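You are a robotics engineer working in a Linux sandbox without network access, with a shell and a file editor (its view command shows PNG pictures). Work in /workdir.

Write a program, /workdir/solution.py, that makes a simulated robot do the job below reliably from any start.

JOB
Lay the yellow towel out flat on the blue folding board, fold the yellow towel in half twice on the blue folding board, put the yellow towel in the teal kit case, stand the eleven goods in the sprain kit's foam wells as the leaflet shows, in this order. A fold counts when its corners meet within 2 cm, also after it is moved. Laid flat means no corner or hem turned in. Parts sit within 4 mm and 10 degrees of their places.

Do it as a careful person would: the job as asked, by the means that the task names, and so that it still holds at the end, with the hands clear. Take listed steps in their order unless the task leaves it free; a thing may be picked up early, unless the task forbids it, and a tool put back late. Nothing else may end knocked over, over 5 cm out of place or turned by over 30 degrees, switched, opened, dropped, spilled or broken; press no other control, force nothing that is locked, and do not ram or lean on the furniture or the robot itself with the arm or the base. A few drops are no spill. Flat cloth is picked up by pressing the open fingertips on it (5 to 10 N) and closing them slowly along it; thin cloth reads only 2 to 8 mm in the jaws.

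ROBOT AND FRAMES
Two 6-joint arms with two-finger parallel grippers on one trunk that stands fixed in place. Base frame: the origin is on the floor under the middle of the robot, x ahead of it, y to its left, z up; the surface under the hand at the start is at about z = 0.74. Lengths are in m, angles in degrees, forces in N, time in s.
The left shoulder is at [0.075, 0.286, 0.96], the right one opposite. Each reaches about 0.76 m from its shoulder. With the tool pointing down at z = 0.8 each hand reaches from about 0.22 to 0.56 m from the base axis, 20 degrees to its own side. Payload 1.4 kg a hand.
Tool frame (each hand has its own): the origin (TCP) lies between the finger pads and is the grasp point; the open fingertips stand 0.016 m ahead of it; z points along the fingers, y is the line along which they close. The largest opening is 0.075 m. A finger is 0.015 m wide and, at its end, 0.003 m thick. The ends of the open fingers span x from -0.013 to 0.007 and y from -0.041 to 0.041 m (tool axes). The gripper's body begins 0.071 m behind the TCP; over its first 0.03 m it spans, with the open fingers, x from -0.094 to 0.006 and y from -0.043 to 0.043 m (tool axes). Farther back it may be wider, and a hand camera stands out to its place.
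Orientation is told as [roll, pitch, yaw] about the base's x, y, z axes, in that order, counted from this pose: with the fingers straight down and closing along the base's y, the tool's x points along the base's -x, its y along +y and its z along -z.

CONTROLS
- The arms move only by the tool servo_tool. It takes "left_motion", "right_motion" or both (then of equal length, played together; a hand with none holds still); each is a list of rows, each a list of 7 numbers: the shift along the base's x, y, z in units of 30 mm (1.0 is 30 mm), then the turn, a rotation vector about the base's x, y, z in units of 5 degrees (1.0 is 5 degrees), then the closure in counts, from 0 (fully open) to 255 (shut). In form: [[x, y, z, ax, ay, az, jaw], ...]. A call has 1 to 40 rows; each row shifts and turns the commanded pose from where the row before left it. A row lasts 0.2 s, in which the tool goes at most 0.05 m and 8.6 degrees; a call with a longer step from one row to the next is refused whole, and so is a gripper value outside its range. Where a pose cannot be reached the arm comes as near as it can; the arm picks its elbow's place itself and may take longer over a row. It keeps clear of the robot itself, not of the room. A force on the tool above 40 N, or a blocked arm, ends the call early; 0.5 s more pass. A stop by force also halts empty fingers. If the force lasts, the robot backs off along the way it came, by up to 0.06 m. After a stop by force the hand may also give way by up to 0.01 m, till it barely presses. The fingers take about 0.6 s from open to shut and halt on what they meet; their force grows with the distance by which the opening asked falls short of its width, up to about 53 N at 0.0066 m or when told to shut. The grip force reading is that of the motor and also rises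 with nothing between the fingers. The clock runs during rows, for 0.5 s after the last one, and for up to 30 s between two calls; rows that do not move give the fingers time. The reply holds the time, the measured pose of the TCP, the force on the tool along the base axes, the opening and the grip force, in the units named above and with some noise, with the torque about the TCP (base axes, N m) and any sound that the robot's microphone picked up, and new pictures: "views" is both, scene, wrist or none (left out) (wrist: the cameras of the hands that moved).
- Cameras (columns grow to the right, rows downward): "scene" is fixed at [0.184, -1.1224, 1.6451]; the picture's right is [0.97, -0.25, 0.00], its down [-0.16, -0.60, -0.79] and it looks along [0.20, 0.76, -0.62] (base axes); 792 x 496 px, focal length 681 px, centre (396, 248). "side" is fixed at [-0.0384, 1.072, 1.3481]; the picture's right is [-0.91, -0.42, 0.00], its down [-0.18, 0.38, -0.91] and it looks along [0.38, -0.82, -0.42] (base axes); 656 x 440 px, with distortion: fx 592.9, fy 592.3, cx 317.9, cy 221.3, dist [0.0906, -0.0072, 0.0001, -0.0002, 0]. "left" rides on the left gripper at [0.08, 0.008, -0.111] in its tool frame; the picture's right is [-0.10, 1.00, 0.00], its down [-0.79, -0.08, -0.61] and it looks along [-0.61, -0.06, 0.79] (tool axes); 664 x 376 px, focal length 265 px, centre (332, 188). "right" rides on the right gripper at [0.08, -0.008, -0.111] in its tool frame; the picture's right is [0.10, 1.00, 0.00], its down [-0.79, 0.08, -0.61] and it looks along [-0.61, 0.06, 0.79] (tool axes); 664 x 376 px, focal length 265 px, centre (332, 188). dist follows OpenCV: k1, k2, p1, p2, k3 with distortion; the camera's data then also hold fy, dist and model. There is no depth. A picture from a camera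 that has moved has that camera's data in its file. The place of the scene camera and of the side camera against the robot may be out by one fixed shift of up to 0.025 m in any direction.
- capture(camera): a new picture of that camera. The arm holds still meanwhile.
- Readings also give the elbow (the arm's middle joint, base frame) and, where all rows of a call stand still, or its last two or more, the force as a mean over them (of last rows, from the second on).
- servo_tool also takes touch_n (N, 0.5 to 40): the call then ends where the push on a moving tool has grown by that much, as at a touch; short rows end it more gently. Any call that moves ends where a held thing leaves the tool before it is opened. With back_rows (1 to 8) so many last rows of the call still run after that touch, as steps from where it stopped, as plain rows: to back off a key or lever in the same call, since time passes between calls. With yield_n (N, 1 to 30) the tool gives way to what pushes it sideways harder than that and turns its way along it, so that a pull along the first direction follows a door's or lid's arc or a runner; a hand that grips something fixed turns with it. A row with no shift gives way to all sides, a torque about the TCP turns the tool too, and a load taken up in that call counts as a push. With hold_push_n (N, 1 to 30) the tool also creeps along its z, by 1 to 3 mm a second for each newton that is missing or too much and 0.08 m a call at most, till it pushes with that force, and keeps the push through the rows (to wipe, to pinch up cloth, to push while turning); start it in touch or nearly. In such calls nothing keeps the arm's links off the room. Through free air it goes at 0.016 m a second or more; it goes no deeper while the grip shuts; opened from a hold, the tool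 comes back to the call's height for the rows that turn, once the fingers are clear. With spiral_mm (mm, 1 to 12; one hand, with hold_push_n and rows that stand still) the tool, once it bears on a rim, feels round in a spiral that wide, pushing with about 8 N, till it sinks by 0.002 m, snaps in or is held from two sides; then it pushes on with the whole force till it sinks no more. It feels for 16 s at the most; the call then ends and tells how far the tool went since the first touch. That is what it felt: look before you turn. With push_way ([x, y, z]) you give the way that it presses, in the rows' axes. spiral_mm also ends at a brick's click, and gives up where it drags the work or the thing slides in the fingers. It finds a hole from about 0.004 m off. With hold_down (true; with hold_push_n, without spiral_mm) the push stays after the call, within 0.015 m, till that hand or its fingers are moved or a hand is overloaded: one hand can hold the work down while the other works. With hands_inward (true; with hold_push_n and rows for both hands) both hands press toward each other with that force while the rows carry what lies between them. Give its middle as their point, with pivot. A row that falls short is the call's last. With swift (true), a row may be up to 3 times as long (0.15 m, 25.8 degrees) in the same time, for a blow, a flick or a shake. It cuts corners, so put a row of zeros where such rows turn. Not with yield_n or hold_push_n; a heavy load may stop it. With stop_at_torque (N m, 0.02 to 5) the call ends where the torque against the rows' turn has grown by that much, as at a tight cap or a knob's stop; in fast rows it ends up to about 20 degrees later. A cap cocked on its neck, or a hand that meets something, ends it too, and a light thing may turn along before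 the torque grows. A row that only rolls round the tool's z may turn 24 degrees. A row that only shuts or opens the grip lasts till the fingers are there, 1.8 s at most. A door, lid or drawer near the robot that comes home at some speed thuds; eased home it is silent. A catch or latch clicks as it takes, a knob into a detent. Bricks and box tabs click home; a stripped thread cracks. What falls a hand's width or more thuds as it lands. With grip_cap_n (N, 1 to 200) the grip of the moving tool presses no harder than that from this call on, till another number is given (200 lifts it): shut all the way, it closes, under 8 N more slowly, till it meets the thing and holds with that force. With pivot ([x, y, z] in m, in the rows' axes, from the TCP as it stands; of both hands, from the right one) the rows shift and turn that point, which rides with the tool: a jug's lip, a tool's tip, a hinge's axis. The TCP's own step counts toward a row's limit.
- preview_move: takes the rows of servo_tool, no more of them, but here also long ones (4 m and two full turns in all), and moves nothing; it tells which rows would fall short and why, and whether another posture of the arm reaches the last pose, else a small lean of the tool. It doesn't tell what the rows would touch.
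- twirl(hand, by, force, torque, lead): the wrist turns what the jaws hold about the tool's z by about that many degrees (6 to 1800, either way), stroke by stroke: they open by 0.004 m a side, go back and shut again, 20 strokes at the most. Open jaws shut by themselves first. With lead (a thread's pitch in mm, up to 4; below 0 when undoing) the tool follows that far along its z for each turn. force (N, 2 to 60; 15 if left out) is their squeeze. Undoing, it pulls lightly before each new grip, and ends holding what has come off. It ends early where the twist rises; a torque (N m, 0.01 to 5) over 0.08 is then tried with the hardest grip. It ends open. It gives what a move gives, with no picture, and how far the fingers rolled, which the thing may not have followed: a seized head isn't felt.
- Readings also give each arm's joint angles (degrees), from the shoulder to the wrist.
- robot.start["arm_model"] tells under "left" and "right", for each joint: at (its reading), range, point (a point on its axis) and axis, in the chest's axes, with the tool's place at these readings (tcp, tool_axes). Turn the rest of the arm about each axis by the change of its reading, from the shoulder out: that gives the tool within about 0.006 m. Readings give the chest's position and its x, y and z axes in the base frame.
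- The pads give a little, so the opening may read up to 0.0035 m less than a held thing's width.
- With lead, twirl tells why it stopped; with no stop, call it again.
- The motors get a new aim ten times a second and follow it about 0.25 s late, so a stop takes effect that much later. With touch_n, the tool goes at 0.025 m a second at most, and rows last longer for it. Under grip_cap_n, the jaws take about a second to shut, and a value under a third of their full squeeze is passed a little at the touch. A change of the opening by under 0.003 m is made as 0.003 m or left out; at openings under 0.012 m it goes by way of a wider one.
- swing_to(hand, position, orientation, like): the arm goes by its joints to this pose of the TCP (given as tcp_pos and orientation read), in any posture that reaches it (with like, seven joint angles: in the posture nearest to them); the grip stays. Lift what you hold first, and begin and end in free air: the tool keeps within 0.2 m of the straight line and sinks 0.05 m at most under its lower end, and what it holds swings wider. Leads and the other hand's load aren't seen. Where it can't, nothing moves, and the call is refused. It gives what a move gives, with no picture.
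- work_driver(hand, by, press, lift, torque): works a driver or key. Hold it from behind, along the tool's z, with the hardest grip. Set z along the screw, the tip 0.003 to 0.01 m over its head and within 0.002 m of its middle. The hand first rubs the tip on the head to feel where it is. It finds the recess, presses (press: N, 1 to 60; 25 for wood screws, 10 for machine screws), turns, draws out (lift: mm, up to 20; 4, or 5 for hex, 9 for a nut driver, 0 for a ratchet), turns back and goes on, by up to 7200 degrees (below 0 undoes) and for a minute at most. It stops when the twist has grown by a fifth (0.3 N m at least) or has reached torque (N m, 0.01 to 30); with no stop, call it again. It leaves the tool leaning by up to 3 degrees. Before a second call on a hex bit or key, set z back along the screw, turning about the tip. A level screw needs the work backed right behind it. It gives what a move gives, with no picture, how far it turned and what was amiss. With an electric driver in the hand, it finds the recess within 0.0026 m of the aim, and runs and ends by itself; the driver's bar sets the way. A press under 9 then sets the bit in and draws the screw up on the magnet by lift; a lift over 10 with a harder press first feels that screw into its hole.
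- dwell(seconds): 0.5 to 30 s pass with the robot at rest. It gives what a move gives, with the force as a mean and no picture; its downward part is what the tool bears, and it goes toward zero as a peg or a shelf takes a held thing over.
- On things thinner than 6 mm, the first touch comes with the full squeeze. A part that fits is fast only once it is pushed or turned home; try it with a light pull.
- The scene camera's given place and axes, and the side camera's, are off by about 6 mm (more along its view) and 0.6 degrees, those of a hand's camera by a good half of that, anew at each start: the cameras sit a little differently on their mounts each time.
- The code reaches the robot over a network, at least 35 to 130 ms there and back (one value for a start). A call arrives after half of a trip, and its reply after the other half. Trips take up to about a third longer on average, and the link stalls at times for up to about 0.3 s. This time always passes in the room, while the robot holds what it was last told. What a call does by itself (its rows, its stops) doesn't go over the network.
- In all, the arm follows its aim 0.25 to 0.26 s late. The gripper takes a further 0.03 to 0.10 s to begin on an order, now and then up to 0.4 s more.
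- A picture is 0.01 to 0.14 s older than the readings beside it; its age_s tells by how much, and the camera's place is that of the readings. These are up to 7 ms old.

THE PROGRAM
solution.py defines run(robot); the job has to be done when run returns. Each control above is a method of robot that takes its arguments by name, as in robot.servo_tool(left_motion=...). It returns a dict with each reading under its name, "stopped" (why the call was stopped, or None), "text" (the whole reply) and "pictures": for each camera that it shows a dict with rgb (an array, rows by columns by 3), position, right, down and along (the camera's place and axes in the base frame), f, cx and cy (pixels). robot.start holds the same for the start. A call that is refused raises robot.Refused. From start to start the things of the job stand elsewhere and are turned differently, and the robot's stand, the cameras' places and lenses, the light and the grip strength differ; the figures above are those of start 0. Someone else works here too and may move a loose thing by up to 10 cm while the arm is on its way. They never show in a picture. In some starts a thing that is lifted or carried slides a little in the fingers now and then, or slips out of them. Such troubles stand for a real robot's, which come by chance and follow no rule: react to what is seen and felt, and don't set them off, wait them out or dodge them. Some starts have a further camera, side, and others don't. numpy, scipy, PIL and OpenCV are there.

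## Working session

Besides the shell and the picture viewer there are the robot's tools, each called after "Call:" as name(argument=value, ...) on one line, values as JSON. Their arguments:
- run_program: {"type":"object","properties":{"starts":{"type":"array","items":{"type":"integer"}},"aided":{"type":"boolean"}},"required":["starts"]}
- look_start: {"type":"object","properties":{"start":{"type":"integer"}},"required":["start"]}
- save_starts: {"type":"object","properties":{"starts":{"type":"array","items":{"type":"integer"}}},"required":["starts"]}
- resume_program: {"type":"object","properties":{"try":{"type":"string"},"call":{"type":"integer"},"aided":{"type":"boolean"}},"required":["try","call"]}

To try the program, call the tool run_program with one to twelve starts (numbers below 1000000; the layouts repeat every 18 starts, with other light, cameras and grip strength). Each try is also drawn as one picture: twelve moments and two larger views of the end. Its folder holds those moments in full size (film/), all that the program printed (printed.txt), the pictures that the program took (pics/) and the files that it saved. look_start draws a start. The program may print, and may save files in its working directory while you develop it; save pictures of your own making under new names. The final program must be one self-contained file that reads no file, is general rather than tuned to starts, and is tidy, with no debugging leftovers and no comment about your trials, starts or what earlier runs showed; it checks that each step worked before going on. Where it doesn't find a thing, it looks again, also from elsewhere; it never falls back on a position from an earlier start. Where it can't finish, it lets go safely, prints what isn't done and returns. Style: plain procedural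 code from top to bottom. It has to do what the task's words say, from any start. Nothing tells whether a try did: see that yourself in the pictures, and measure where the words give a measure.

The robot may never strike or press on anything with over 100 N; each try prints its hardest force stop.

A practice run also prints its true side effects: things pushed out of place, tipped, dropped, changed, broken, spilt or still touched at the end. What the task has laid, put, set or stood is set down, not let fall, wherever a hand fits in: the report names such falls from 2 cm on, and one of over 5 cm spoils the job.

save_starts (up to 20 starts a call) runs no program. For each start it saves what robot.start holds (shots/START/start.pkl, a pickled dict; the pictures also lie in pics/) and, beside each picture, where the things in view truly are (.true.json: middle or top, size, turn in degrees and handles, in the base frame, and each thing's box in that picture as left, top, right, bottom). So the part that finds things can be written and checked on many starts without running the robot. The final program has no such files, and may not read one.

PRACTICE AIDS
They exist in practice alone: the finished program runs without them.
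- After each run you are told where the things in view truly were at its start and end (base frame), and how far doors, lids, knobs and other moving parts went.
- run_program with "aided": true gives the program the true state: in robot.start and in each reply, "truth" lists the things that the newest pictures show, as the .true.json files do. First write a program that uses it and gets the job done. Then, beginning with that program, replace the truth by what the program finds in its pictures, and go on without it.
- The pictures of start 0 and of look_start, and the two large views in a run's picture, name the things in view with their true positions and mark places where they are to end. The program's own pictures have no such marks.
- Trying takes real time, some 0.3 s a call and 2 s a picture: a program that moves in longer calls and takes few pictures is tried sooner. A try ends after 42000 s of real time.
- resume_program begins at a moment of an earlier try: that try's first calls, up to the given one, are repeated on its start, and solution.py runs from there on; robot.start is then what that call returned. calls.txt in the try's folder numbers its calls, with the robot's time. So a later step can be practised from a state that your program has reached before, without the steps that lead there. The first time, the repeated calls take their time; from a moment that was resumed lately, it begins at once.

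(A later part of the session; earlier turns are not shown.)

View /workdir/tmp/a.png

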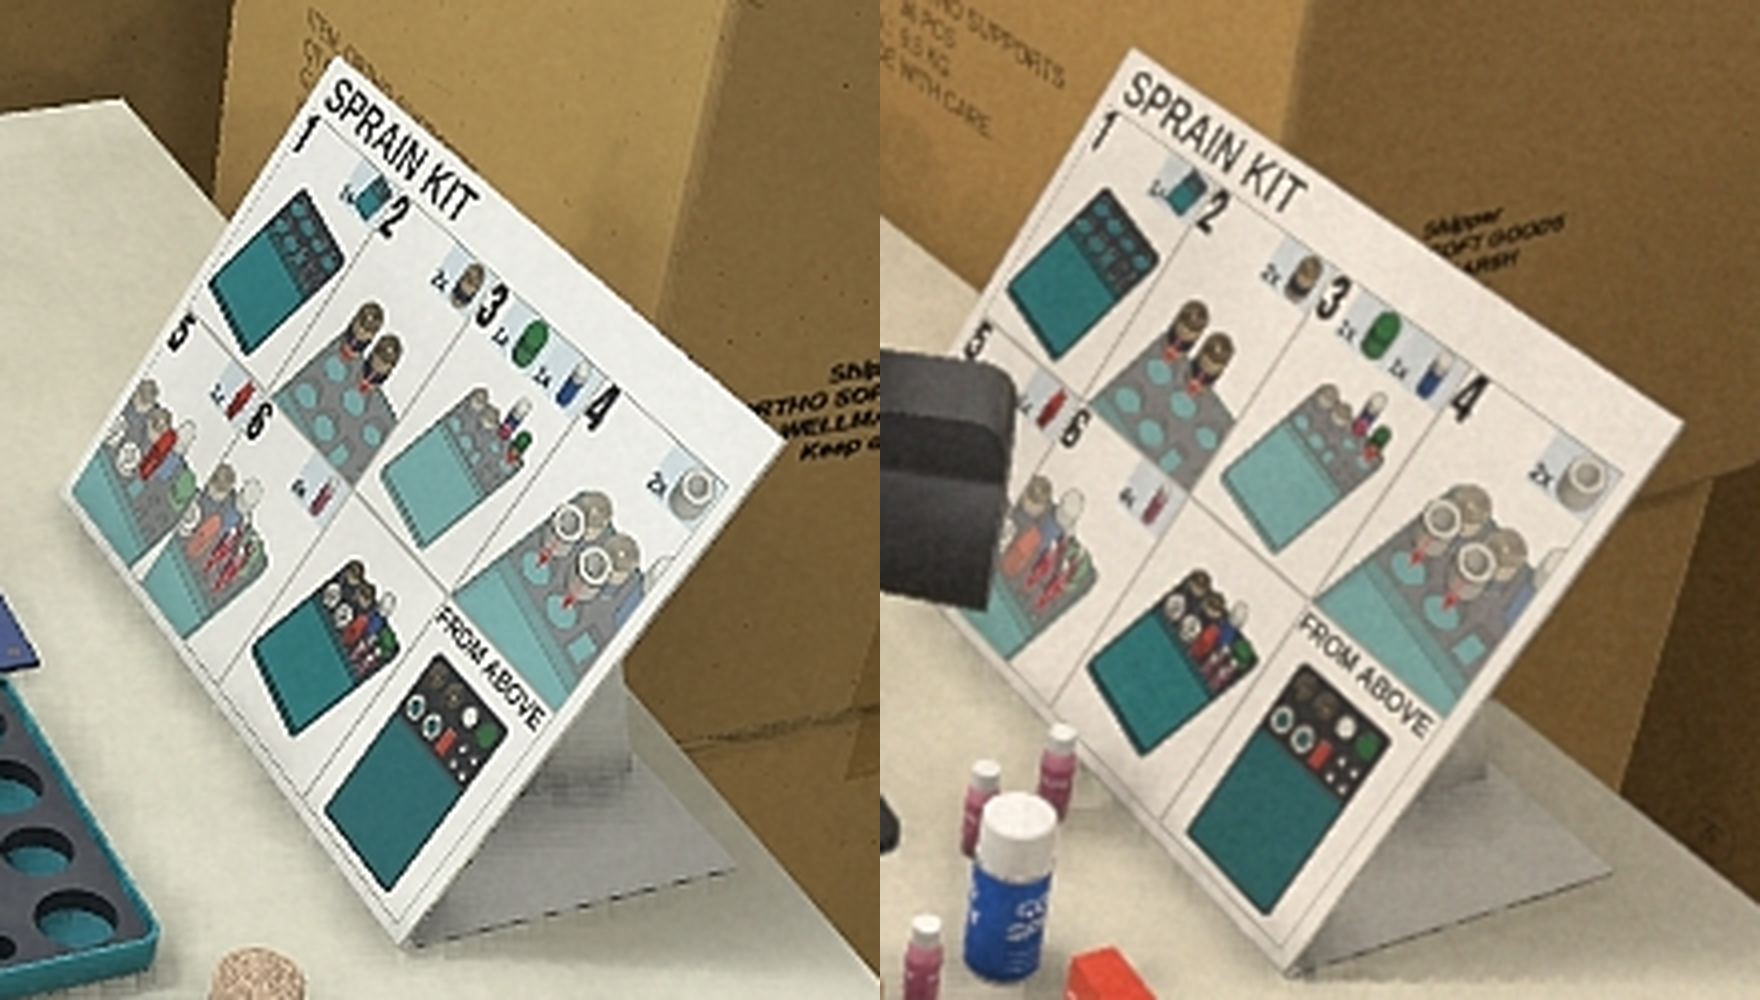

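```bash
cd /workdir; cat > tmp/kin0.py <<'E'
import pickle,numpy as np
from scipy.spatial.transform import Rotation as Ro
np.set_printoptions(precision=4,suppress=True,linewidth=150)
def fk(m,q):
    R=np.eye(3);t=np.zeros(3);P=[];A=[]
    for p,a,q0,qi in zip(m['point'],m['axis'],m['at'],q):
        p=np.array(p);a=np.array(a)
        P.append(R@p+t);A.append(R@a)
        r=Ro.from_rotvec(a*np.radians(qi-q0)).as_matrix()
        t=t+R@(p-r@p);R=R@r
    return R@np.array(m['tcp'])+t,R@np.array(m['tool_axes']).T,np.array(P),np.array(A)
for s in (0,5,9):
  st=pickle.load(open(f'shots/{s}/start.pkl','rb'))
  for h in('left','right'):
    p,R,P,A=fk(st['arm_model'][h],[0,0,0,90,0,90,0])
    print(s,h,p,R.ravel());
    if s==0: print(P,A)
E
python3 tmp/kin0.py; python3 -c "
from PIL import Image
W=Image.new('RGB',(664*2,376*4))
for i,s in enumerate([1,2,3,8]):
    W.paste(Image.open(f'shots/{s}/pics/000_right.png'),(0,376*i));W.paste(Image.open(f'shots/{s}/pics/000_left.png'),(664,376*i))
W.save('tmp/a.png')"
```

```text
0 left [0.5654 0.3001 0.28  ] [-0.0002 -0.      1.     -0.      1.      0.0001 -1.     -0.0001 -0.0001]
[[ 0.06    0.3    -0.0409]
 [ 0.0799  0.3     0.    ]
 [ 0.0799  0.3     0.    ]
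 [ 0.08    0.3     0.264 ]
 [ 0.3251  0.3     0.324 ]
 [ 0.399   0.3     0.3634]
 [ 0.4344  0.3     0.324 ]] [[ 0.      0.     -1.    ]
 [ 0.      1.      0.    ]
 [ 0.      0.      0.    ]
 [ 0.      1.      0.    ]
 [ 0.      1.      0.    ]
 [ 0.0001 -0.      1.0001]
 [-1.     -0.0001  0.0001]]
0 right [ 0.5654 -0.3     0.28  ] [-0.0001 -0.      1.      0.      1.      0.     -1.      0.     -0.    ]
[[ 0.06   -0.3    -0.0409]
 [ 0.08   -0.3    -0.    ]
 [ 0.08   -0.3    -0.    ]
 [ 0.08   -0.3     0.264 ]
 [ 0.325  -0.3     0.3241]
 [ 0.399  -0.3     0.3636]
 [ 0.4343 -0.3     0.3241]] [[ 0.      0.      1.    ]
 [ 0.0001  1.      0.    ]
 [ 0.      0.      0.    ]
 [ 0.0001  1.     -0.    ]
 [ 0.0001  1.      0.    ]
 [-0.     -0.0001 -1.    ]
 [ 1.      0.     -0.    ]]
5 left [0.5653 0.3    0.2799] [-0.0001 -0.      1.      0.0001  1.      0.0001 -1.      0.0001 -0.0001]
5 right [ 0.5652 -0.3     0.28  ] [ 0.0001  0.0001  1.      0.0001  1.     -0.     -1.      0.0001  0.0001]
9 left [0.5653 0.3    0.28  ] [ 0.     -0.      1.      0.      1.      0.     -1.     -0.      0.0001]
9 right [ 0.5652 -0.3     0.28  ] [ 0.0001  0.      1.      0.0002  1.      0.     -1.      0.0002  0.0001]
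```

View /workdir/tmp/a.png

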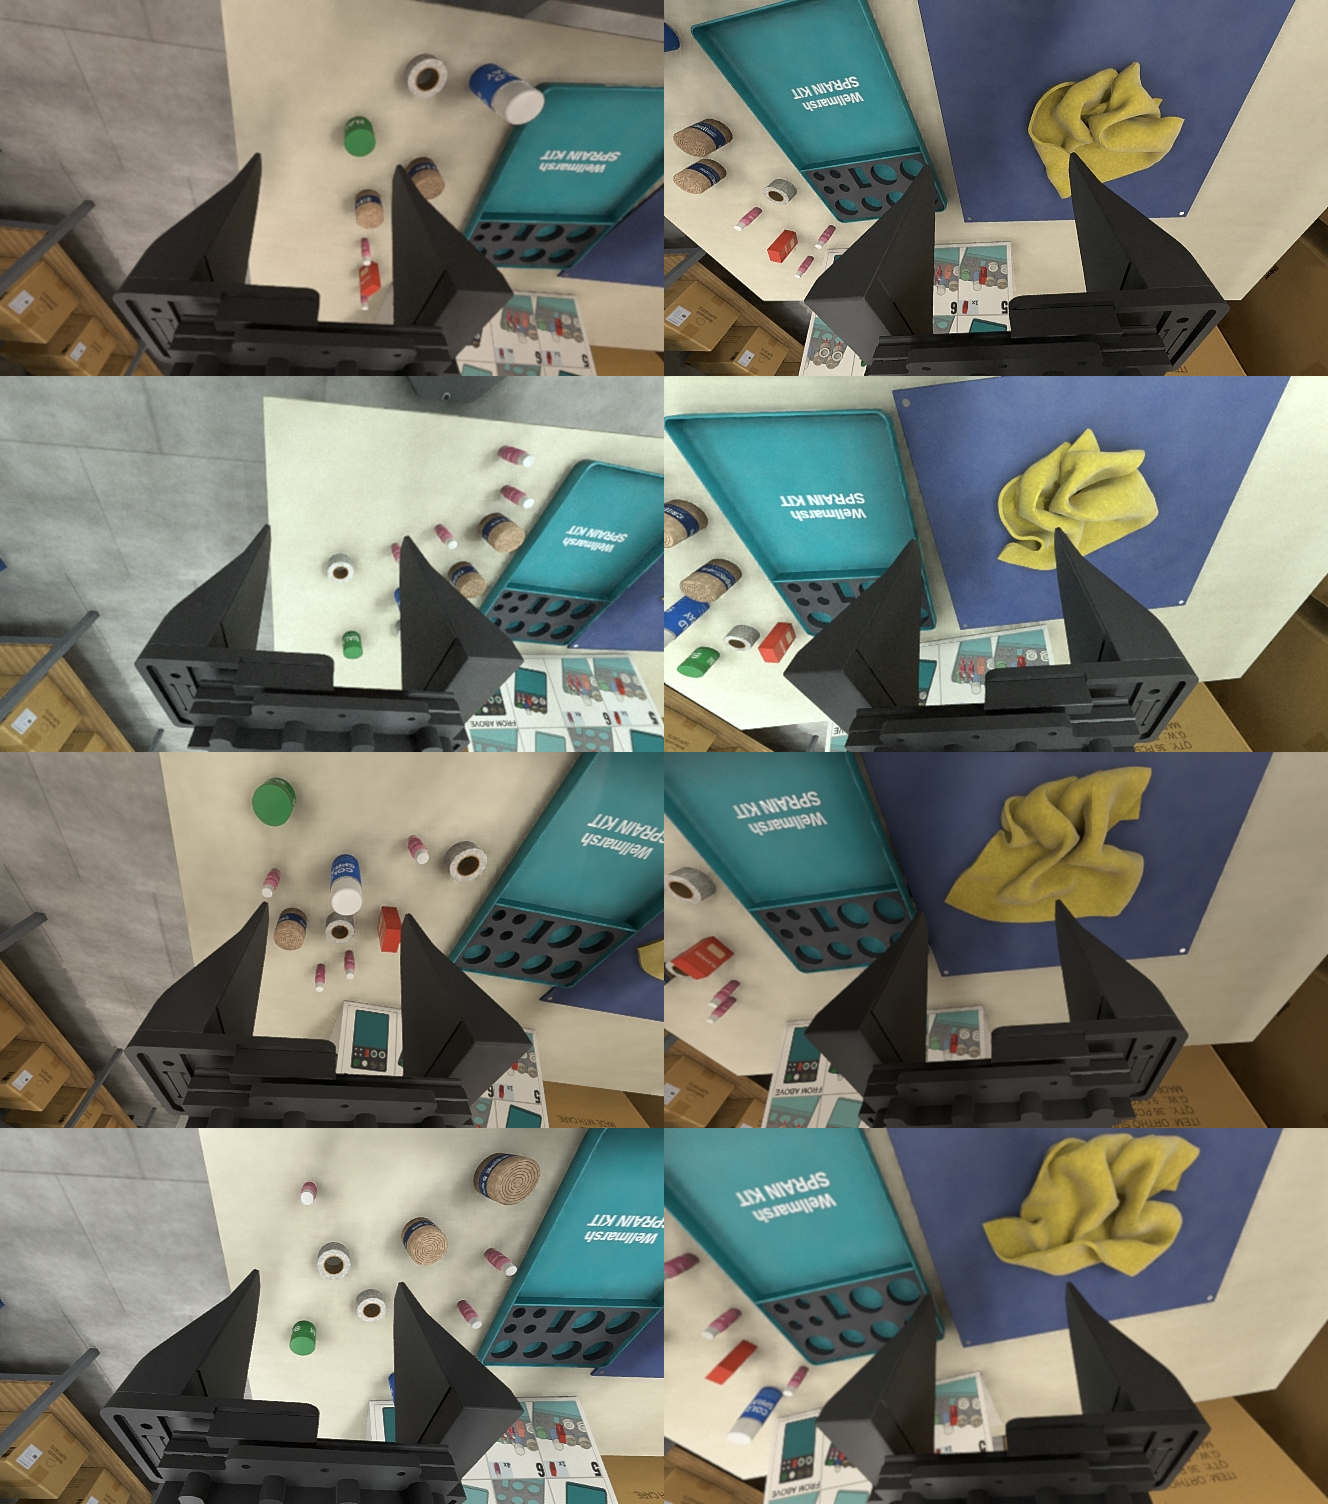

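```bash
cd /workdir; cat > solution.py <<'E'
import numpy as np, pickle, os, time
from scipy.spatial.transform import Rotation as Ro
R0=np.diag([-1.,1,-1])
def Rof(o): return Ro.from_euler('xyz',o,degrees=True).as_matrix()@R0
def run(robot):
    print(os.getcwd(), os.listdir('.'))
    log=[robot.start]
    last=[robot.start]
    def go(h,p,R,jaw=0,views='none',speed=0.04,rs=7):
        s=last[0]
        p0=np.array(s[h+'_tcp_pos']);Rr=Rof(s[h+'_orientation'])
        d=np.array(p)-p0;rv=np.degrees(Ro.from_matrix(R@Rr.T).as_rotvec())
        n=int(max(1,np.ceil(np.linalg.norm(d)/speed),np.ceil(np.linalg.norm(rv)/rs)))
        rows=[list(d/n/0.03)+list(rv/n/5)+[jaw]]*n
        t=time.time()
        r=robot.servo_tool(**{h+'_motion':rows},views=views)
        last[0]=r;log.append(r)
        print(h,'want',np.round(p,4),'got',r[h+'_tcp_pos'],r[h+'_orientation'],'err',np.round((np.array(r[h+'_tcp_pos'])-p)*1000,1),np.round(np.degrees(Ro.from_matrix(Rof(r[h+'_orientation'])@R.T).as_rotvec()),1),r[h+'_force'],r['stopped'],r['clock'],round(time.time()-t,2))
        return r
    def ori(h,p,tilt,yaw):
        az=np.degrees(np.arctan2(p[1]-(0.3 if h=='left' else -0.3),p[0]-0.06))
        return Ro.from_euler('z',az,degrees=True).as_matrix()@Ro.from_euler('y',-tilt,degrees=True).as_matrix()@Ro.from_euler('z',yaw,degrees=True).as_matrix()@R0
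    for i in range(3):
        r=robot.servo_tool(left_motion=[[0,0,0,0,0,0,0]]*2);print(r['left_tcp_pos'],r['left_orientation'],r['clock'])
    print(r['text']); last[0]=r
    for i in range(5):
        r=robot.servo_tool(left_motion=[[0.1,0,0,0,0,0,0]]);print(r['left_tcp_pos'],r['left_orientation'],r['clock'])
    last[0]=r
    print(robot.preview_move(left_motion=[[20,0,0,0,0,0,0]])['text'])
    for p,t,y in [((.35,.2,.99),0,0),((.45,.2,1.0),0,0),((.45,.1,.92),20,0),((.45,-.05,.9),30,0),((.45,-.05,.9),30,40),((.45,-.05,.9),30,-40),((.3,.0,.88),0,0),((.3,.3,.95),0,-50),((.35,.45,.95),0,-30),((.3,.4,1.0),0,0)]:
        go('left',p,ori('left',p,t,y),views='wrist')
    for p,t,y in [((.35,-.35,.99),0,0),((.45,-.35,1.0),0,0),((.4,-.2,.92),0,0),((.5,-.15,.88),20,0),((.55,-.15,.85),40,0),((.55,-.15,.85),40,40),((.55,-.15,.85),40,-40),((.5,-.15,.83),20,-20),((.4,-.05,.88),0,0),((.45,.1,.9),35,0),((.35,-.3,.97),0,0)]:
        go('right',p,ori('right',p,t,y),views='wrist')
    t=time.time();r=robot.capture(camera='scene');print(time.time()-t,r['text'],list(r));log.append(r)
    pickle.dump(log,open('log.pkl','wb'))
E
```

```text
(no output)
```

Call:
run_program(starts=[0], aided=true)

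```text
start 0: the program ran to its end; ended at 46 s after 31 calls; force stops 0; side effects: none; picture: runs/002_start0/film.png
truly, at the start (base frame, m): yellow towel middle [0.484, 0.161, 0.764], its own corners [[0.491, 0.249, 0.749], [0.431, 0.143, 0.748], [0.468, 0.025, 0.749], [0.57, 0.229, 0.75]], 35% lying open; blue folding board top [0.455, 0.2, 0.746], turned -90.0 degrees; teal kit case top [0.385, -0.151, 0.744], turned -89.0 degrees; teal kit case middle [0.447, -0.149, 0.752], turned -89.0 degrees; beige crepe bandage middle [0.335, -0.411, 0.765], turned -124.0 degrees; beige crepe bandage middle [0.637, -0.318, 0.765], turned -33.0 degrees; blue spray can middle [0.465, -0.419, 0.785], turned 43.0 degrees; green balm jar middle [0.61, -0.478, 0.76], turned 62.0 degrees; white strapping roll middle [0.647, -0.413, 0.752], turned 93.0 degrees; white strapping roll middle [0.44, -0.511, 0.752], turned 53.0 degrees; red plaster box middle [0.462, -0.343, 0.767], turned -37.0 degrees; pink saline vial middle [0.474, -0.294, 0.766], turned -7.0 degrees; pink saline vial middle [0.349, -0.358, 0.766], turned -178.0 degrees; pink saline vial middle [0.577, -0.366, 0.766], turned 151.0 degrees; pink saline vial middle [0.313, -0.471, 0.766], turned 5.0 degrees
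truly, at the end (base frame, m): yellow towel middle [0.484, 0.161, 0.764], its own corners [[0.491, 0.249, 0.749], [0.431, 0.143, 0.748], [0.468, 0.025, 0.749], [0.57, 0.229, 0.75]], 35% lying open; blue folding board top [0.455, 0.2, 0.746], turned -90.0 degrees; teal kit case top [0.385, -0.151, 0.744], turned -89.0 degrees; teal kit case middle [0.447, -0.149, 0.752], turned -89.0 degrees; beige crepe bandage middle [0.335, -0.411, 0.765], turned -124.0 degrees; beige crepe bandage middle [0.637, -0.318, 0.765], turned -33.0 degrees; blue spray can middle [0.465, -0.419, 0.785], turned 43.0 degrees; green balm jar middle [0.61, -0.478, 0.76], turned 62.0 degrees; white strapping roll middle [0.647, -0.413, 0.752], turned 93.0 degrees; white strapping roll middle [0.44, -0.511, 0.752], turned 53.0 degrees; red plaster box middle [0.462, -0.343, 0.767], turned -37.0 degrees; pink saline vial middle [0.474, -0.294, 0.766], turned -7.0 degrees; pink saline vial middle [0.349, -0.358, 0.766], turned -178.0 degrees; pink saline vial middle [0.577, -0.366, 0.766], turned 151.0 degrees; pink saline vial middle [0.313, -0.471, 0.766], turned 5.0 degrees
-1.4] [0.3, -1.6, 1.0] None 14.6 6.55
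left want [ 0.45 -0.05  0.9 ] got [0.4525, -0.045, 0.8883] [17.1, -23.7, -80.4] err [  2.5   5.  -11.7] [-1.5  2.8  4.3] [4.3, -3.7, 1.0] None 17.6 9.25
left want [0.3  0.   0.88] got [0.3144, -0.0053, 0.8775] [2.9, -1.2, -55.5] err [14.4 -5.3 -2.5] [ 0.8 -3.  -4.1] [4.9, -5.3, 0.4] None 19.4 6.19
left want [0.3  0.3  0.95] got [0.2962, 0.3009, 0.9598] [0.5, 0.2, -46.4] err [-3.8  0.9  9.8] [ 0.5 -0.2  3.6] [3.8, -0.4, 1.2] None 21.8 7.21
left want [0.35 0.45 0.95] got [0.3404, 0.4535, 0.9517] [-0.5, -0.1, -6.6] err [-9.6  3.5  1.7] [-0.5 -0.1 -4. ] [-3.9, -2.6, -2.3] None 23.9 7.94
left want [0.3 0.4 1. ] got [0.3081, 0.4079, 0.9975] [-0.6, -1.0, 22.7] err [ 8.1  7.9 -2.5] [-0.2 -1.2  0.1] [3.5, 2.2, 0.8] None 25.4 6.25
right want [ 0.35 -0.35  0.99] got [0.3511, -0.3516, 0.9886] [0.7, -1.3, -7.4] err [ 1.1 -1.6 -1.4] [ 0.5 -1.4  2.4] [-4.3, -0.3, -2.8] None 27.1 7.02
right want [ 0.45 -0.35  1.  ] got [0.4151, -0.3496, 0.9957] [0.6, -1.4, -8.9] err [-34.9   0.4  -4.3] [ 0.4 -1.5 -1.6] [-5.7, 0.6, -3.6] None 28.1 4.7
right want [ 0.4  -0.2   0.92] got [0.3959, -0.1972, 0.9315] [0.1, 1.2, 16.3] err [-4.1  2.8 11.5] [-0.2  1.2 -0.1] [0.1, 0.1, 2.1] None 29.8 7.51
right want [ 0.5  -0.15  0.88] got [0.4985, -0.1529, 0.8826] [0.2, -19.5, 17.5] err [-1.5 -2.9  2.6] [ 0.   0.5 -1.3] [0.4, 0.0, 2.6] None 31.3 7.25
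right want [ 0.55 -0.15  0.85] got [0.5412, -0.1437, 0.8377] [0.3, -37.0, 17.1] err [ -8.8   6.3 -12.3] [-0.7  2.9  0.3] [1.5, 1.3, 0.7] None 32.5 5.99
right want [ 0.55 -0.15  0.85] got [0.5587, -0.1573, 0.8381] [-27.5, -31.7, 63.2] err [  8.7  -7.3 -11.9] [ 2.3 -0.3 -1. ] [5.1, 1.4, -1.2] None 34.4 8.69
right want [ 0.55 -0.15  0.85] got [0.5495, -0.1471, 0.8429] [24.2, -31.6, -26.4] err [-0.5  2.9 -7.1] [-4.1 -0.1  2.1] [3.3, 1.5, -3.1] None 37.6 13.21
right want [ 0.5  -0.15  0.83] got [0.5123, -0.1532, 0.8564] [9.5, -22.4, -6.8] err [12.3 -3.2 26.4] [ 2.  -3.8 -3.6] [-7.1, -1.6, -0.9] None 39.1 6.86
right want [ 0.4  -0.05  0.88] got [0.3924, -0.0451, 0.8752] [0.3, 1.4, 36.9] err [-7.6  4.9 -4.8] [-0.6  1.3  0.6] [-8.5, -5.4, -1.4] None 41.2 9.47
right want [0.45 0.1  0.9 ] got [0.4429, 0.094, 0.8867] [0.5, -30.5, 45.7] err [ -7.1  -6.  -13.3] [-2.9  3.4  0.2] [5.1, 4.5, 1.5] None 43.0 8.2
right want [ 0.35 -0.3   0.97] got [0.3578, -0.2952, 0.967] [-0.8, -1.5, 0.4] err [ 7.8  4.8 -3. ] [-0.8 -1.5  0.4] [0.9, 0.2, -2.1] None 45.9 13.12
1.6540343761444092 taken ['stopped', 'text', 'taken', 'truth', 'pictures']
```

```bash
cd /workdir; ls runs/* runs/*/pics | head -60; cat runs/002_start0/printed.txt | head -60; head -5 runs/002_start0/calls.txt | cut -c1-300
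```

```text
runs/002_start0:
calls.txt
film
film.png
log.pkl
pics
printed.txt
solution.py

runs/002_start0/pics:
000_left.json
000_left.png
000_right.json
000_right.png
000_scene.json
000_scene.png
000_side.json
000_side.png
011_left.json
011_left.png
012_left.json
012_left.png
013_left.json
013_left.png
015_left.json
015_left.png
016_left.json
016_left.png
017_left.json
017_left.png
019_left.json
019_left.png
020_left.json
020_left.png
021_left.json
021_left.png
023_left.json
023_left.png
024_right.json
024_right.png
025_right.json
025_right.png
026_right.json
026_right.png
028_right.json
028_right.png
029_right.json
029_right.png
030_right.json
030_right.png
031_right.json
031_right.png
033_right.json
033_right.png
034_right.json
034_right.png
035_right.json
035_right.png
037_right.json
037_right.png
/workdir/runs/002_start0 ['.link', 'solution.py', 'printed.txt', 'pics']
[0.2629, 0.064, 0.9658] [-1.3, 0.1, -0.9] 1.0
[0.2629, 0.064, 0.9658] [-1.3, 0.1, -0.9] 2.0
[0.2629, 0.064, 0.9657] [-1.3, 0.1, -0.9] 3.2
clock: 3.2
left_tcp_pos: [0.2629, 0.064, 0.9657]
left_orientation: [-1.3, 0.1, -0.9]
left_force: [-0.6, 0.3, 0.0]
left_mean force: [0.08, 0.07, 0.01]
left_moment: [0.0, 0.0, 0.04]
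left_gripper_width: 0.075
left_finger_force: 0.1
left_joint angles: [43.3, 14.6, 0.0, 91.3, 73.2, 88.9, 42.3]
left_elbow: [0.1229, 0.2409, 1.2148]
right_tcp_pos: [0.2348, -0.4973, 0.9614]
right_orientation: [0.9, 0.7, -1.0]
right_force: [0.3, 0.1, 0.0]
right_mean force: [-0.29, 0.02, -0.08]
right_moment: [0.02, 0.01, 0.0]
right_gripper_width: 0.075
right_finger_force: 0.1
right_joint angles: [-42.3, 6.2, 0.0, 102.4, 72.6, 89.8, -41.2]
right_elbow: [0.096, -0.333, 1.2219]
left joints allow a turn about the tool's z of: [170.0, -70.0]
chest position: [-0.0001, -0.0002, 0.9601]
chest axes: [[1.0, 0.0, 0.0], [0.0, 1.0, 0.0], [0.0, 0.0, 1.0]]
[0.2638, 0.0646, 0.9658] [-1.3, 0.1, -0.8] 4.0
[0.264, 0.0645, 0.9659] [-1.3, 0.1, -0.8] 4.8
[0.2671, 0.0645, 0.9663] [-1.4, 0.0, -0.6] 5.6
[0.2705, 0.0646, 0.9657] [-1.4, 0.0, -0.5] 6.4
[0.2736, 0.0642, 0.9663] [-1.5, -0.2, -0.5] 7.2
left hand would fall short: row 1 (row 1: joint 4 at its end (1 is at the shoulder); short by 0.476 m and 0.0 degrees; no clear posture reaches the last pose from here)
left want [0.35 0.2  0.99] got [0.3532, 0.1947, 0.9888] [-0.5, -1.2, -16.7] err [ 3.2 -5.3 -1.2] [-0.8 -1.   2.3] [-5.3, 1.5, -2.5] None 8.7 5.21
left want [0.45 0.2  1.  ] got [0.4036, 0.1985, 0.9941] [-0.3, -0.8, -17.7] err [-46.4  -1.5  -5.9] [-0.5 -0.7 -3.3] [-6.2, 1.8, -4.3] None 9.7 3.12
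left want [0.45 0.1  0.92] got [0.4431, 0.1078, 0.9306] [0.0, -17.3, -28.1] err [-6.9  7.8 10.6] [ 1.3  2.4 -1. ] [0.6, -1.6, 1.9] None 11.1 5.02
left want [ 0.45 -0.05  0.9 ] got [0.4478, -0.046, 0.8907] [0.1, -29.4, -41.9] err [-2.2  4.  -9.3] [0.5 0.4 0.1] [-5.6, 5.2, -0.3] None 12.7 6.78
left want [ 0.45 -0.05  0.9 ] got [0.455, -0.0599, 0.9008] [-19.1, -24.7, 0.3] err [ 5.  -9.9  0.8] [ 1.2 -2.2 -1.4] [0.3, -1.6, 1.0] None 14.6 6.55
left want [ 0.45 -0.05  0.9 ] got [0.4525, -0.045, 0.8883] [17.1, -23.7, -80.4] err [  2.5   5.  -11.7] [-1.5  2.8  4.3] [4.3, -3.7, 1.0] None 17.6 9.25
left want [0.3  0.   0.88] got [0.3144, -0.0053, 0.8775] [2.9, -1.2, -55.5] err [14.4 -5.3 -2.5] [ 0.8 -3.  -4.1] [4.9, -5.3, 0.4] None 19.4 6.19
left want [0.3  0.3  0.95] got [0.2962, 0.3009, 0.9598] [0.5, 0.2, -46.4] err [-3.8  0.9  9.8] [ 0.5 -0.2  3.6] [3.8, -0.4, 1.2] None 21.8 7.21
left want [0.35 0.45 0.95] got [0.3404, 0.4535, 0.9517] [-0.5, -0.1, -6.6] err [-9.6  3.5  1.7] [-0.5 -0.1 -4. ] [-3.9, -2.6, -2.3] None 23.9 7.94
left want [0.3 0.4 1. ] got [0.3081, 0.4079, 0.9975] [-0.6, -1.0, 22.7] err [ 8.1  7.9 -2.5] [-0.2 -1.2  0.1] [3.5, 2.2, 0.8] None 25.4 6.25
right want [ 0.35 -0.35  0.99] got [0.3511, -0.3516, 0.9886] [0.7, -1.3, -7.4] err [ 1.1 -1.6 -1.4] [ 0.5 -1.4  2.4] [-4.3, -0.3, -2.8] None 27.1 7.02
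right want [ 0.45 -0.35  1.  ] got [0.4151, -0.3496, 0.9957] [0.6, -1.4, -8.9] err [-34.9   0.4  -4.3] [ 0.4 -1.5 -1.6] [-5.7, 0.6, -3.6] None 28.1 4.7
right want [ 0.4  -0.2   0.92] got [0.3959, -0.1972, 0.9315] [0.1, 1.2, 16.3] err [-4.1  2.8 11.5] [-0.2  1.2 -0.1] [0.1, 0.1, 2.1] None 29.8 7.51
right want [ 0.5  -0.15  0.88] got [0.4985, -0.1529, 0.8826] [0.2, -19.5, 17.5] err [-1.5 -2.9  2.6] [ 0.   0.5 -1.3] [0.4, 0.0, 2.6] None 31.3 7.25
right want [ 0.55 -0.15  0.85] got [0.5412, -0.1437, 0.8377] [0.3, -37.0, 17.1] err [ -8.8   6.3 -12.3] [-0.7  2.9  0.3] [1.5, 1.3, 0.7] None 32.5 5.99
right want [ 0.55 -0.15  0.85] got [0.5587, -0.1573, 0.8381] [-27.5, -31.7, 63.2] err [  8.7  -7.3 -11.9] [ 2.3 -0.3 -1. ] [5.1, 1.4, -1.2] None 34.4 8.69
right want [ 0.55 -0.15  0.85] got [0.5495, -0.1471, 0.8429] [24.2, -31.6, -26.4] err [-0.5  2.9 -7.1] [-4.1 -0.1  2.1] [3.3, 1.5, -3.1] None 37.6 13.21
right want [ 0.5  -0.15  0.83] got [0.5123, -0.1532, 0.8564] [9.5, -22.4, -6.8] err [12.3 -3.2 26.4] [ 2.  -3.8 -3.6] [-7.1, -1.6, -0.9] None 39.1 6.86
right want [ 0.4  -0.05  0.88] got [0.3924, -0.0451, 0.8752] [0.3, 1.4, 36.9] err [-7.6  4.9 -4.8] [-0.6  1.3  0.6] [-8.5, -5.4, -1.4] None 41.2 9.47
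right want [0.45 0.1  0.9 ] got [0.4429, 0.094, 0.8867] [0.5, -30.5, 45.7] err [ -7.1  -6.  -13.3] [-2.9  3.4  0.2] [5.1, 4.5, 1.5] None 43.0 8.2
right want [ 0.35 -0.3   0.97] got [0.3578, -0.2952, 0.967] [-0.8, -1.5, 0.4] err [ 7.8  4.8 -3. ] [-0.8 -1.5  0.4] [0.9, 0.2, -2.1] None 45.9 13.12
1.6540343761444092 taken ['stopped', 'text', 'taken', 'truth', 'pictures']
1 1.0 s servo_tool
2 2.0 s servo_tool
3 3.2 s servo_tool
4 4.0 s servo_tool
5 4.8 s servo_tool
```

View /workdir/runs/002_start0/film.png

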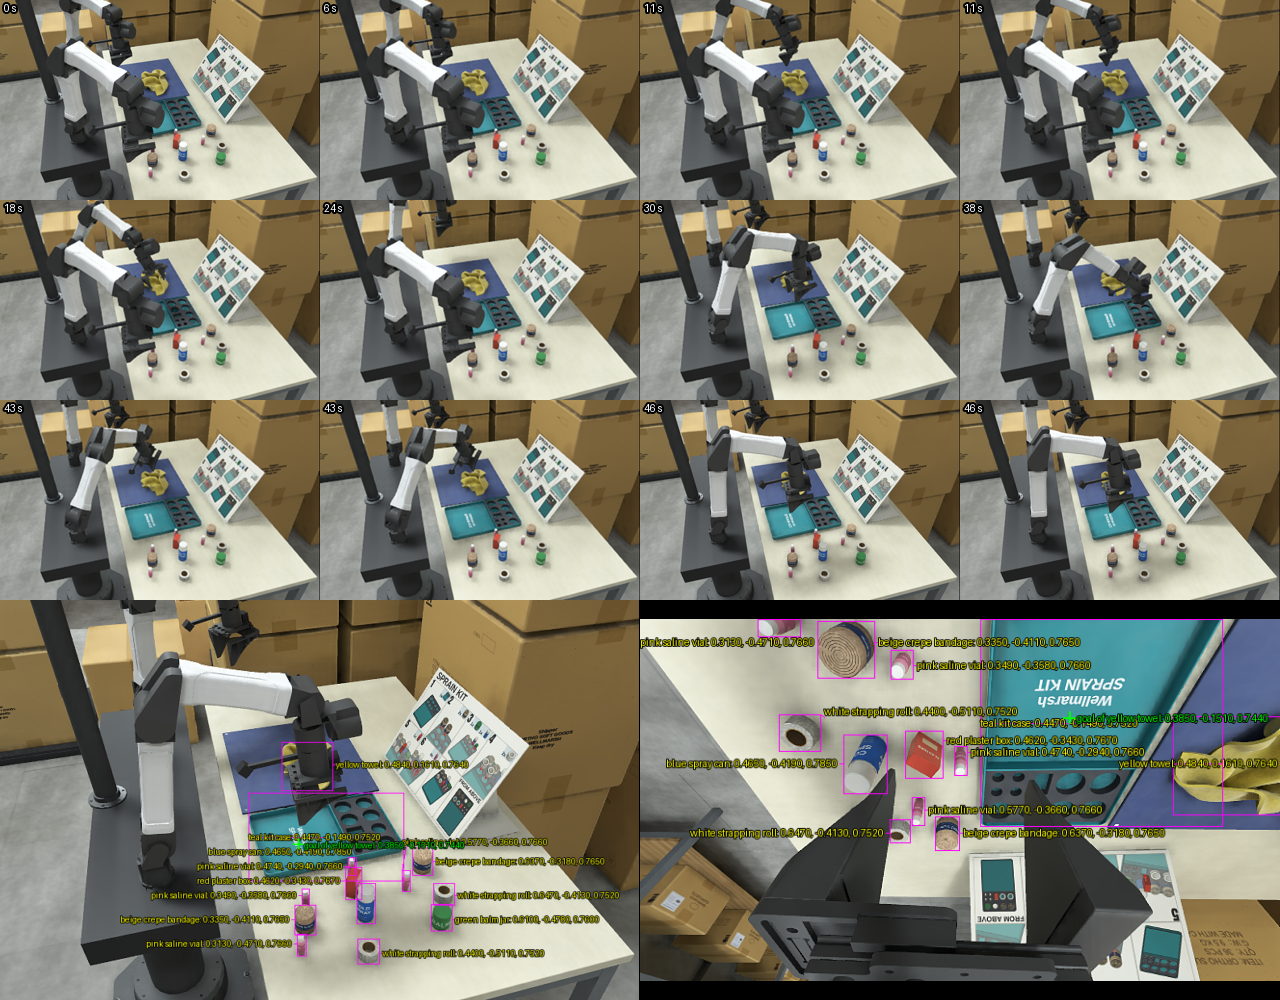

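```bash
cd /workdir; cat > tile.py <<'E'
import sys,glob
from PIL import Image,ImageDraw
def tile(files,cols=3,scale=1.0,out='/workdir/tmp/a.png'):
    ims=[Image.open(f).convert('RGB') if isinstance(f,str) else Image.fromarray(f) for f in files]
    w=int(max(i.width for i in ims)*scale);h=int(max(i.height for i in ims)*scale)
    W=Image.new('RGB',(w*cols,h*((len(ims)+cols-1)//cols)))
    for k,(f,i) in enumerate(zip(files,ims)):
        s=min(w/i.width,h/i.height)
        i=i.resize((int(i.width*s),int(i.height*s)),Image.LANCZOS)
        ImageDraw.Draw(i).text((2,2),f.split('/')[-1] if isinstance(f,str) else str(k),fill=(255,0,0))
        W.paste(i,((k%cols)*w,(k//cols)*h))
    W.save(out)
if __name__=='__main__':
    tile(sys.argv[3:],int(sys.argv[1]),float(sys.argv[2]))
E
python3 tile.py 3 0.9 $(ls runs/002_start0/pics/0[1-3]*_{left,right}.png)
```

```text
(no output)
```

View /workdir/tmp/a.png

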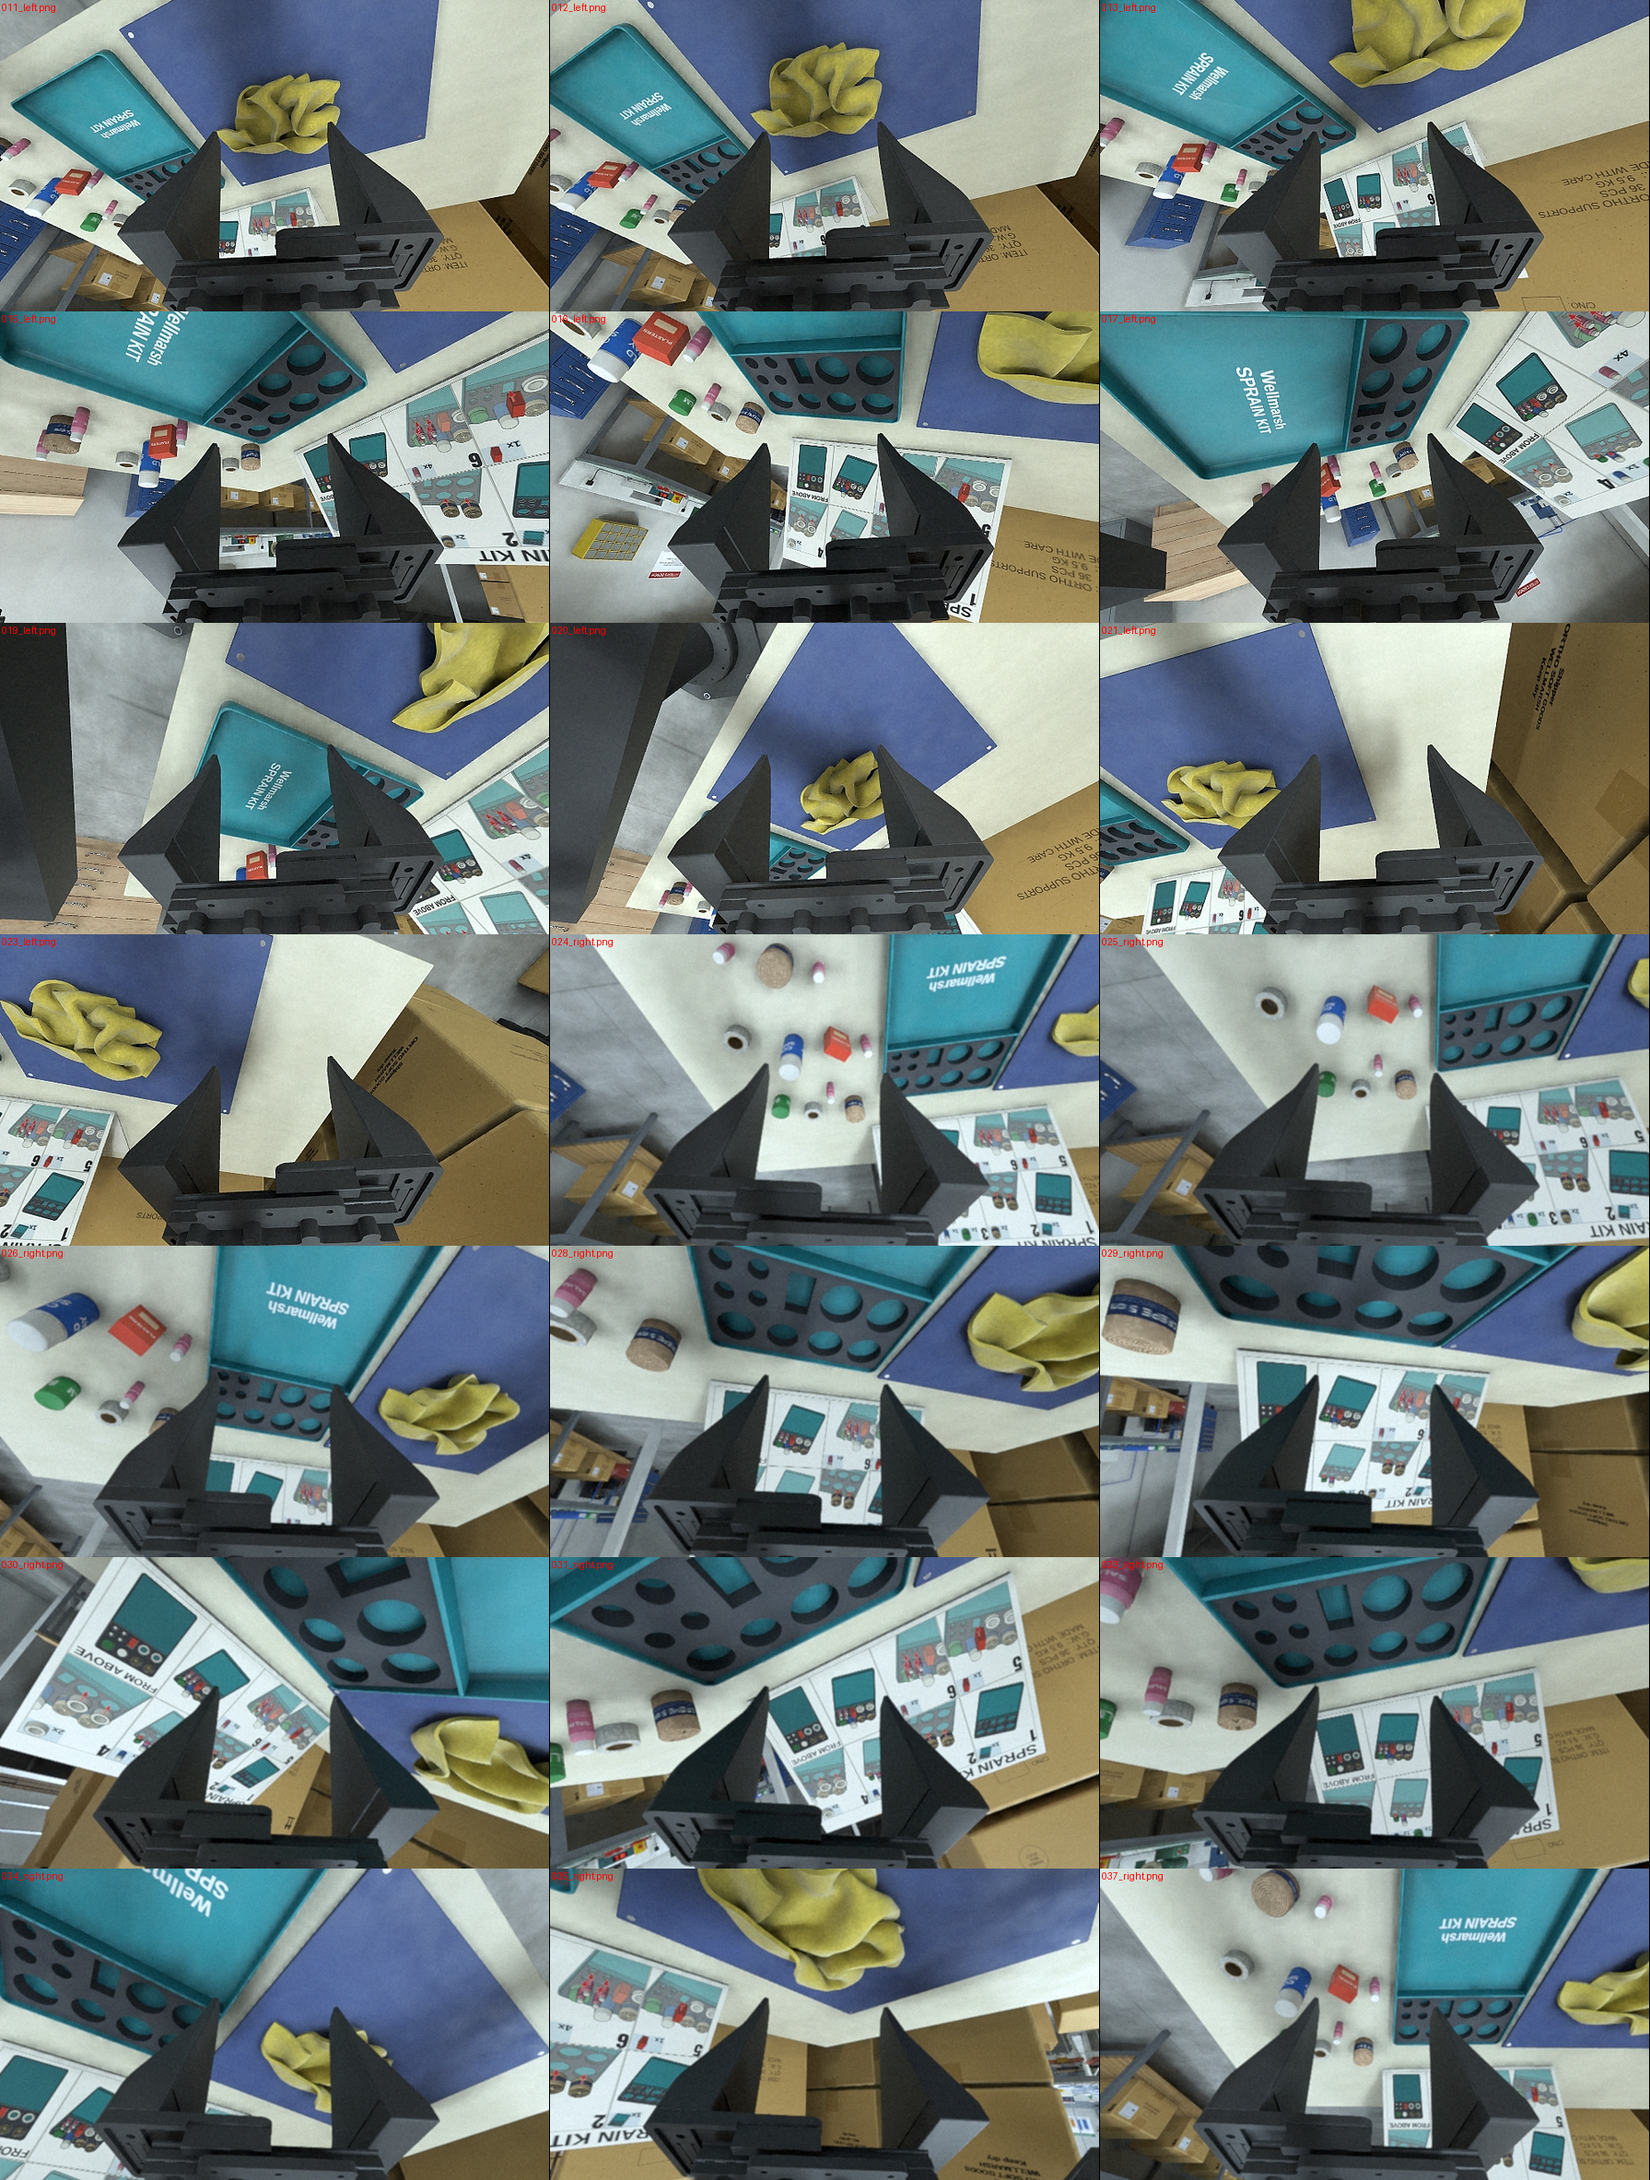

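```bash
cd /workdir; cat > dev.py <<'E'
import pickle,json,glob,numpy as np,cv2
from PIL import Image
from tile import tile
np.set_printoptions(precision=4,suppress=True,linewidth=170)
def start(s): return pickle.load(open(f'/workdir/shots/{s}/start.pkl','rb'))
def truth(s):
    T={}
    for f in glob.glob(f'/workdir/shots/{s}/pics/*.true.json'):
        for t in json.load(open(f))['things']:
            T[(t['name'],tuple(t.get('centre',t.get('top'))))]=t
    return list(T.values())
def show(a,out='/workdir/tmp/a.png'): Image.fromarray(np.clip(a,0,255).astype(np.uint8)).save(out)
E
cat > tmp/rect.py <<'E'
import sys;sys.path.insert(0,'/workdir')
from dev import *
def proj(c,P):
    R=np.array([c['right'],c['down'],c['along']]);Q=(P-c['position'])@R.T
    return np.stack([c['cx']+c['f']*Q[...,0]/Q[...,2],c['cy']+c['f']*Q[...,1]/Q[...,2]],-1)
out=[]
for s,cam in((2,'scene'),(3,'scene'),(15,'scene'),(8,'right')):
    st=start(s);t=[t for t in truth(s) if 'case' in t['name'] and 'centre' in t][0]
    a=np.radians(t['yaw']+90)
    u,v=np.meshgrid(np.arange(.2,-.2,-.0005),np.arange(.14,-.14,-.0005),indexing='ij')
    P=np.stack([t['centre'][0]+u*np.cos(a)-v*np.sin(a),t['centre'][1]+u*np.sin(a)+v*np.cos(a),0*u+.762],-1)
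    c=st['pictures'][cam];m=proj(c,P).astype(np.float32)
    out.append(cv2.remap(c['rgb'],m[...,0],m[...,1],cv2.INTER_CUBIC))
show(np.hstack(out[:3]))
E
python3 tmp/rect.py; python3 -c "
from PIL import Image
a=Image.open('runs/002_start0/pics/033_right.png').crop((80,0,480,200)).resize((1400,700),Image.BICUBIC);a.save('tmp/b.png')"
```

```text
(no output)
```

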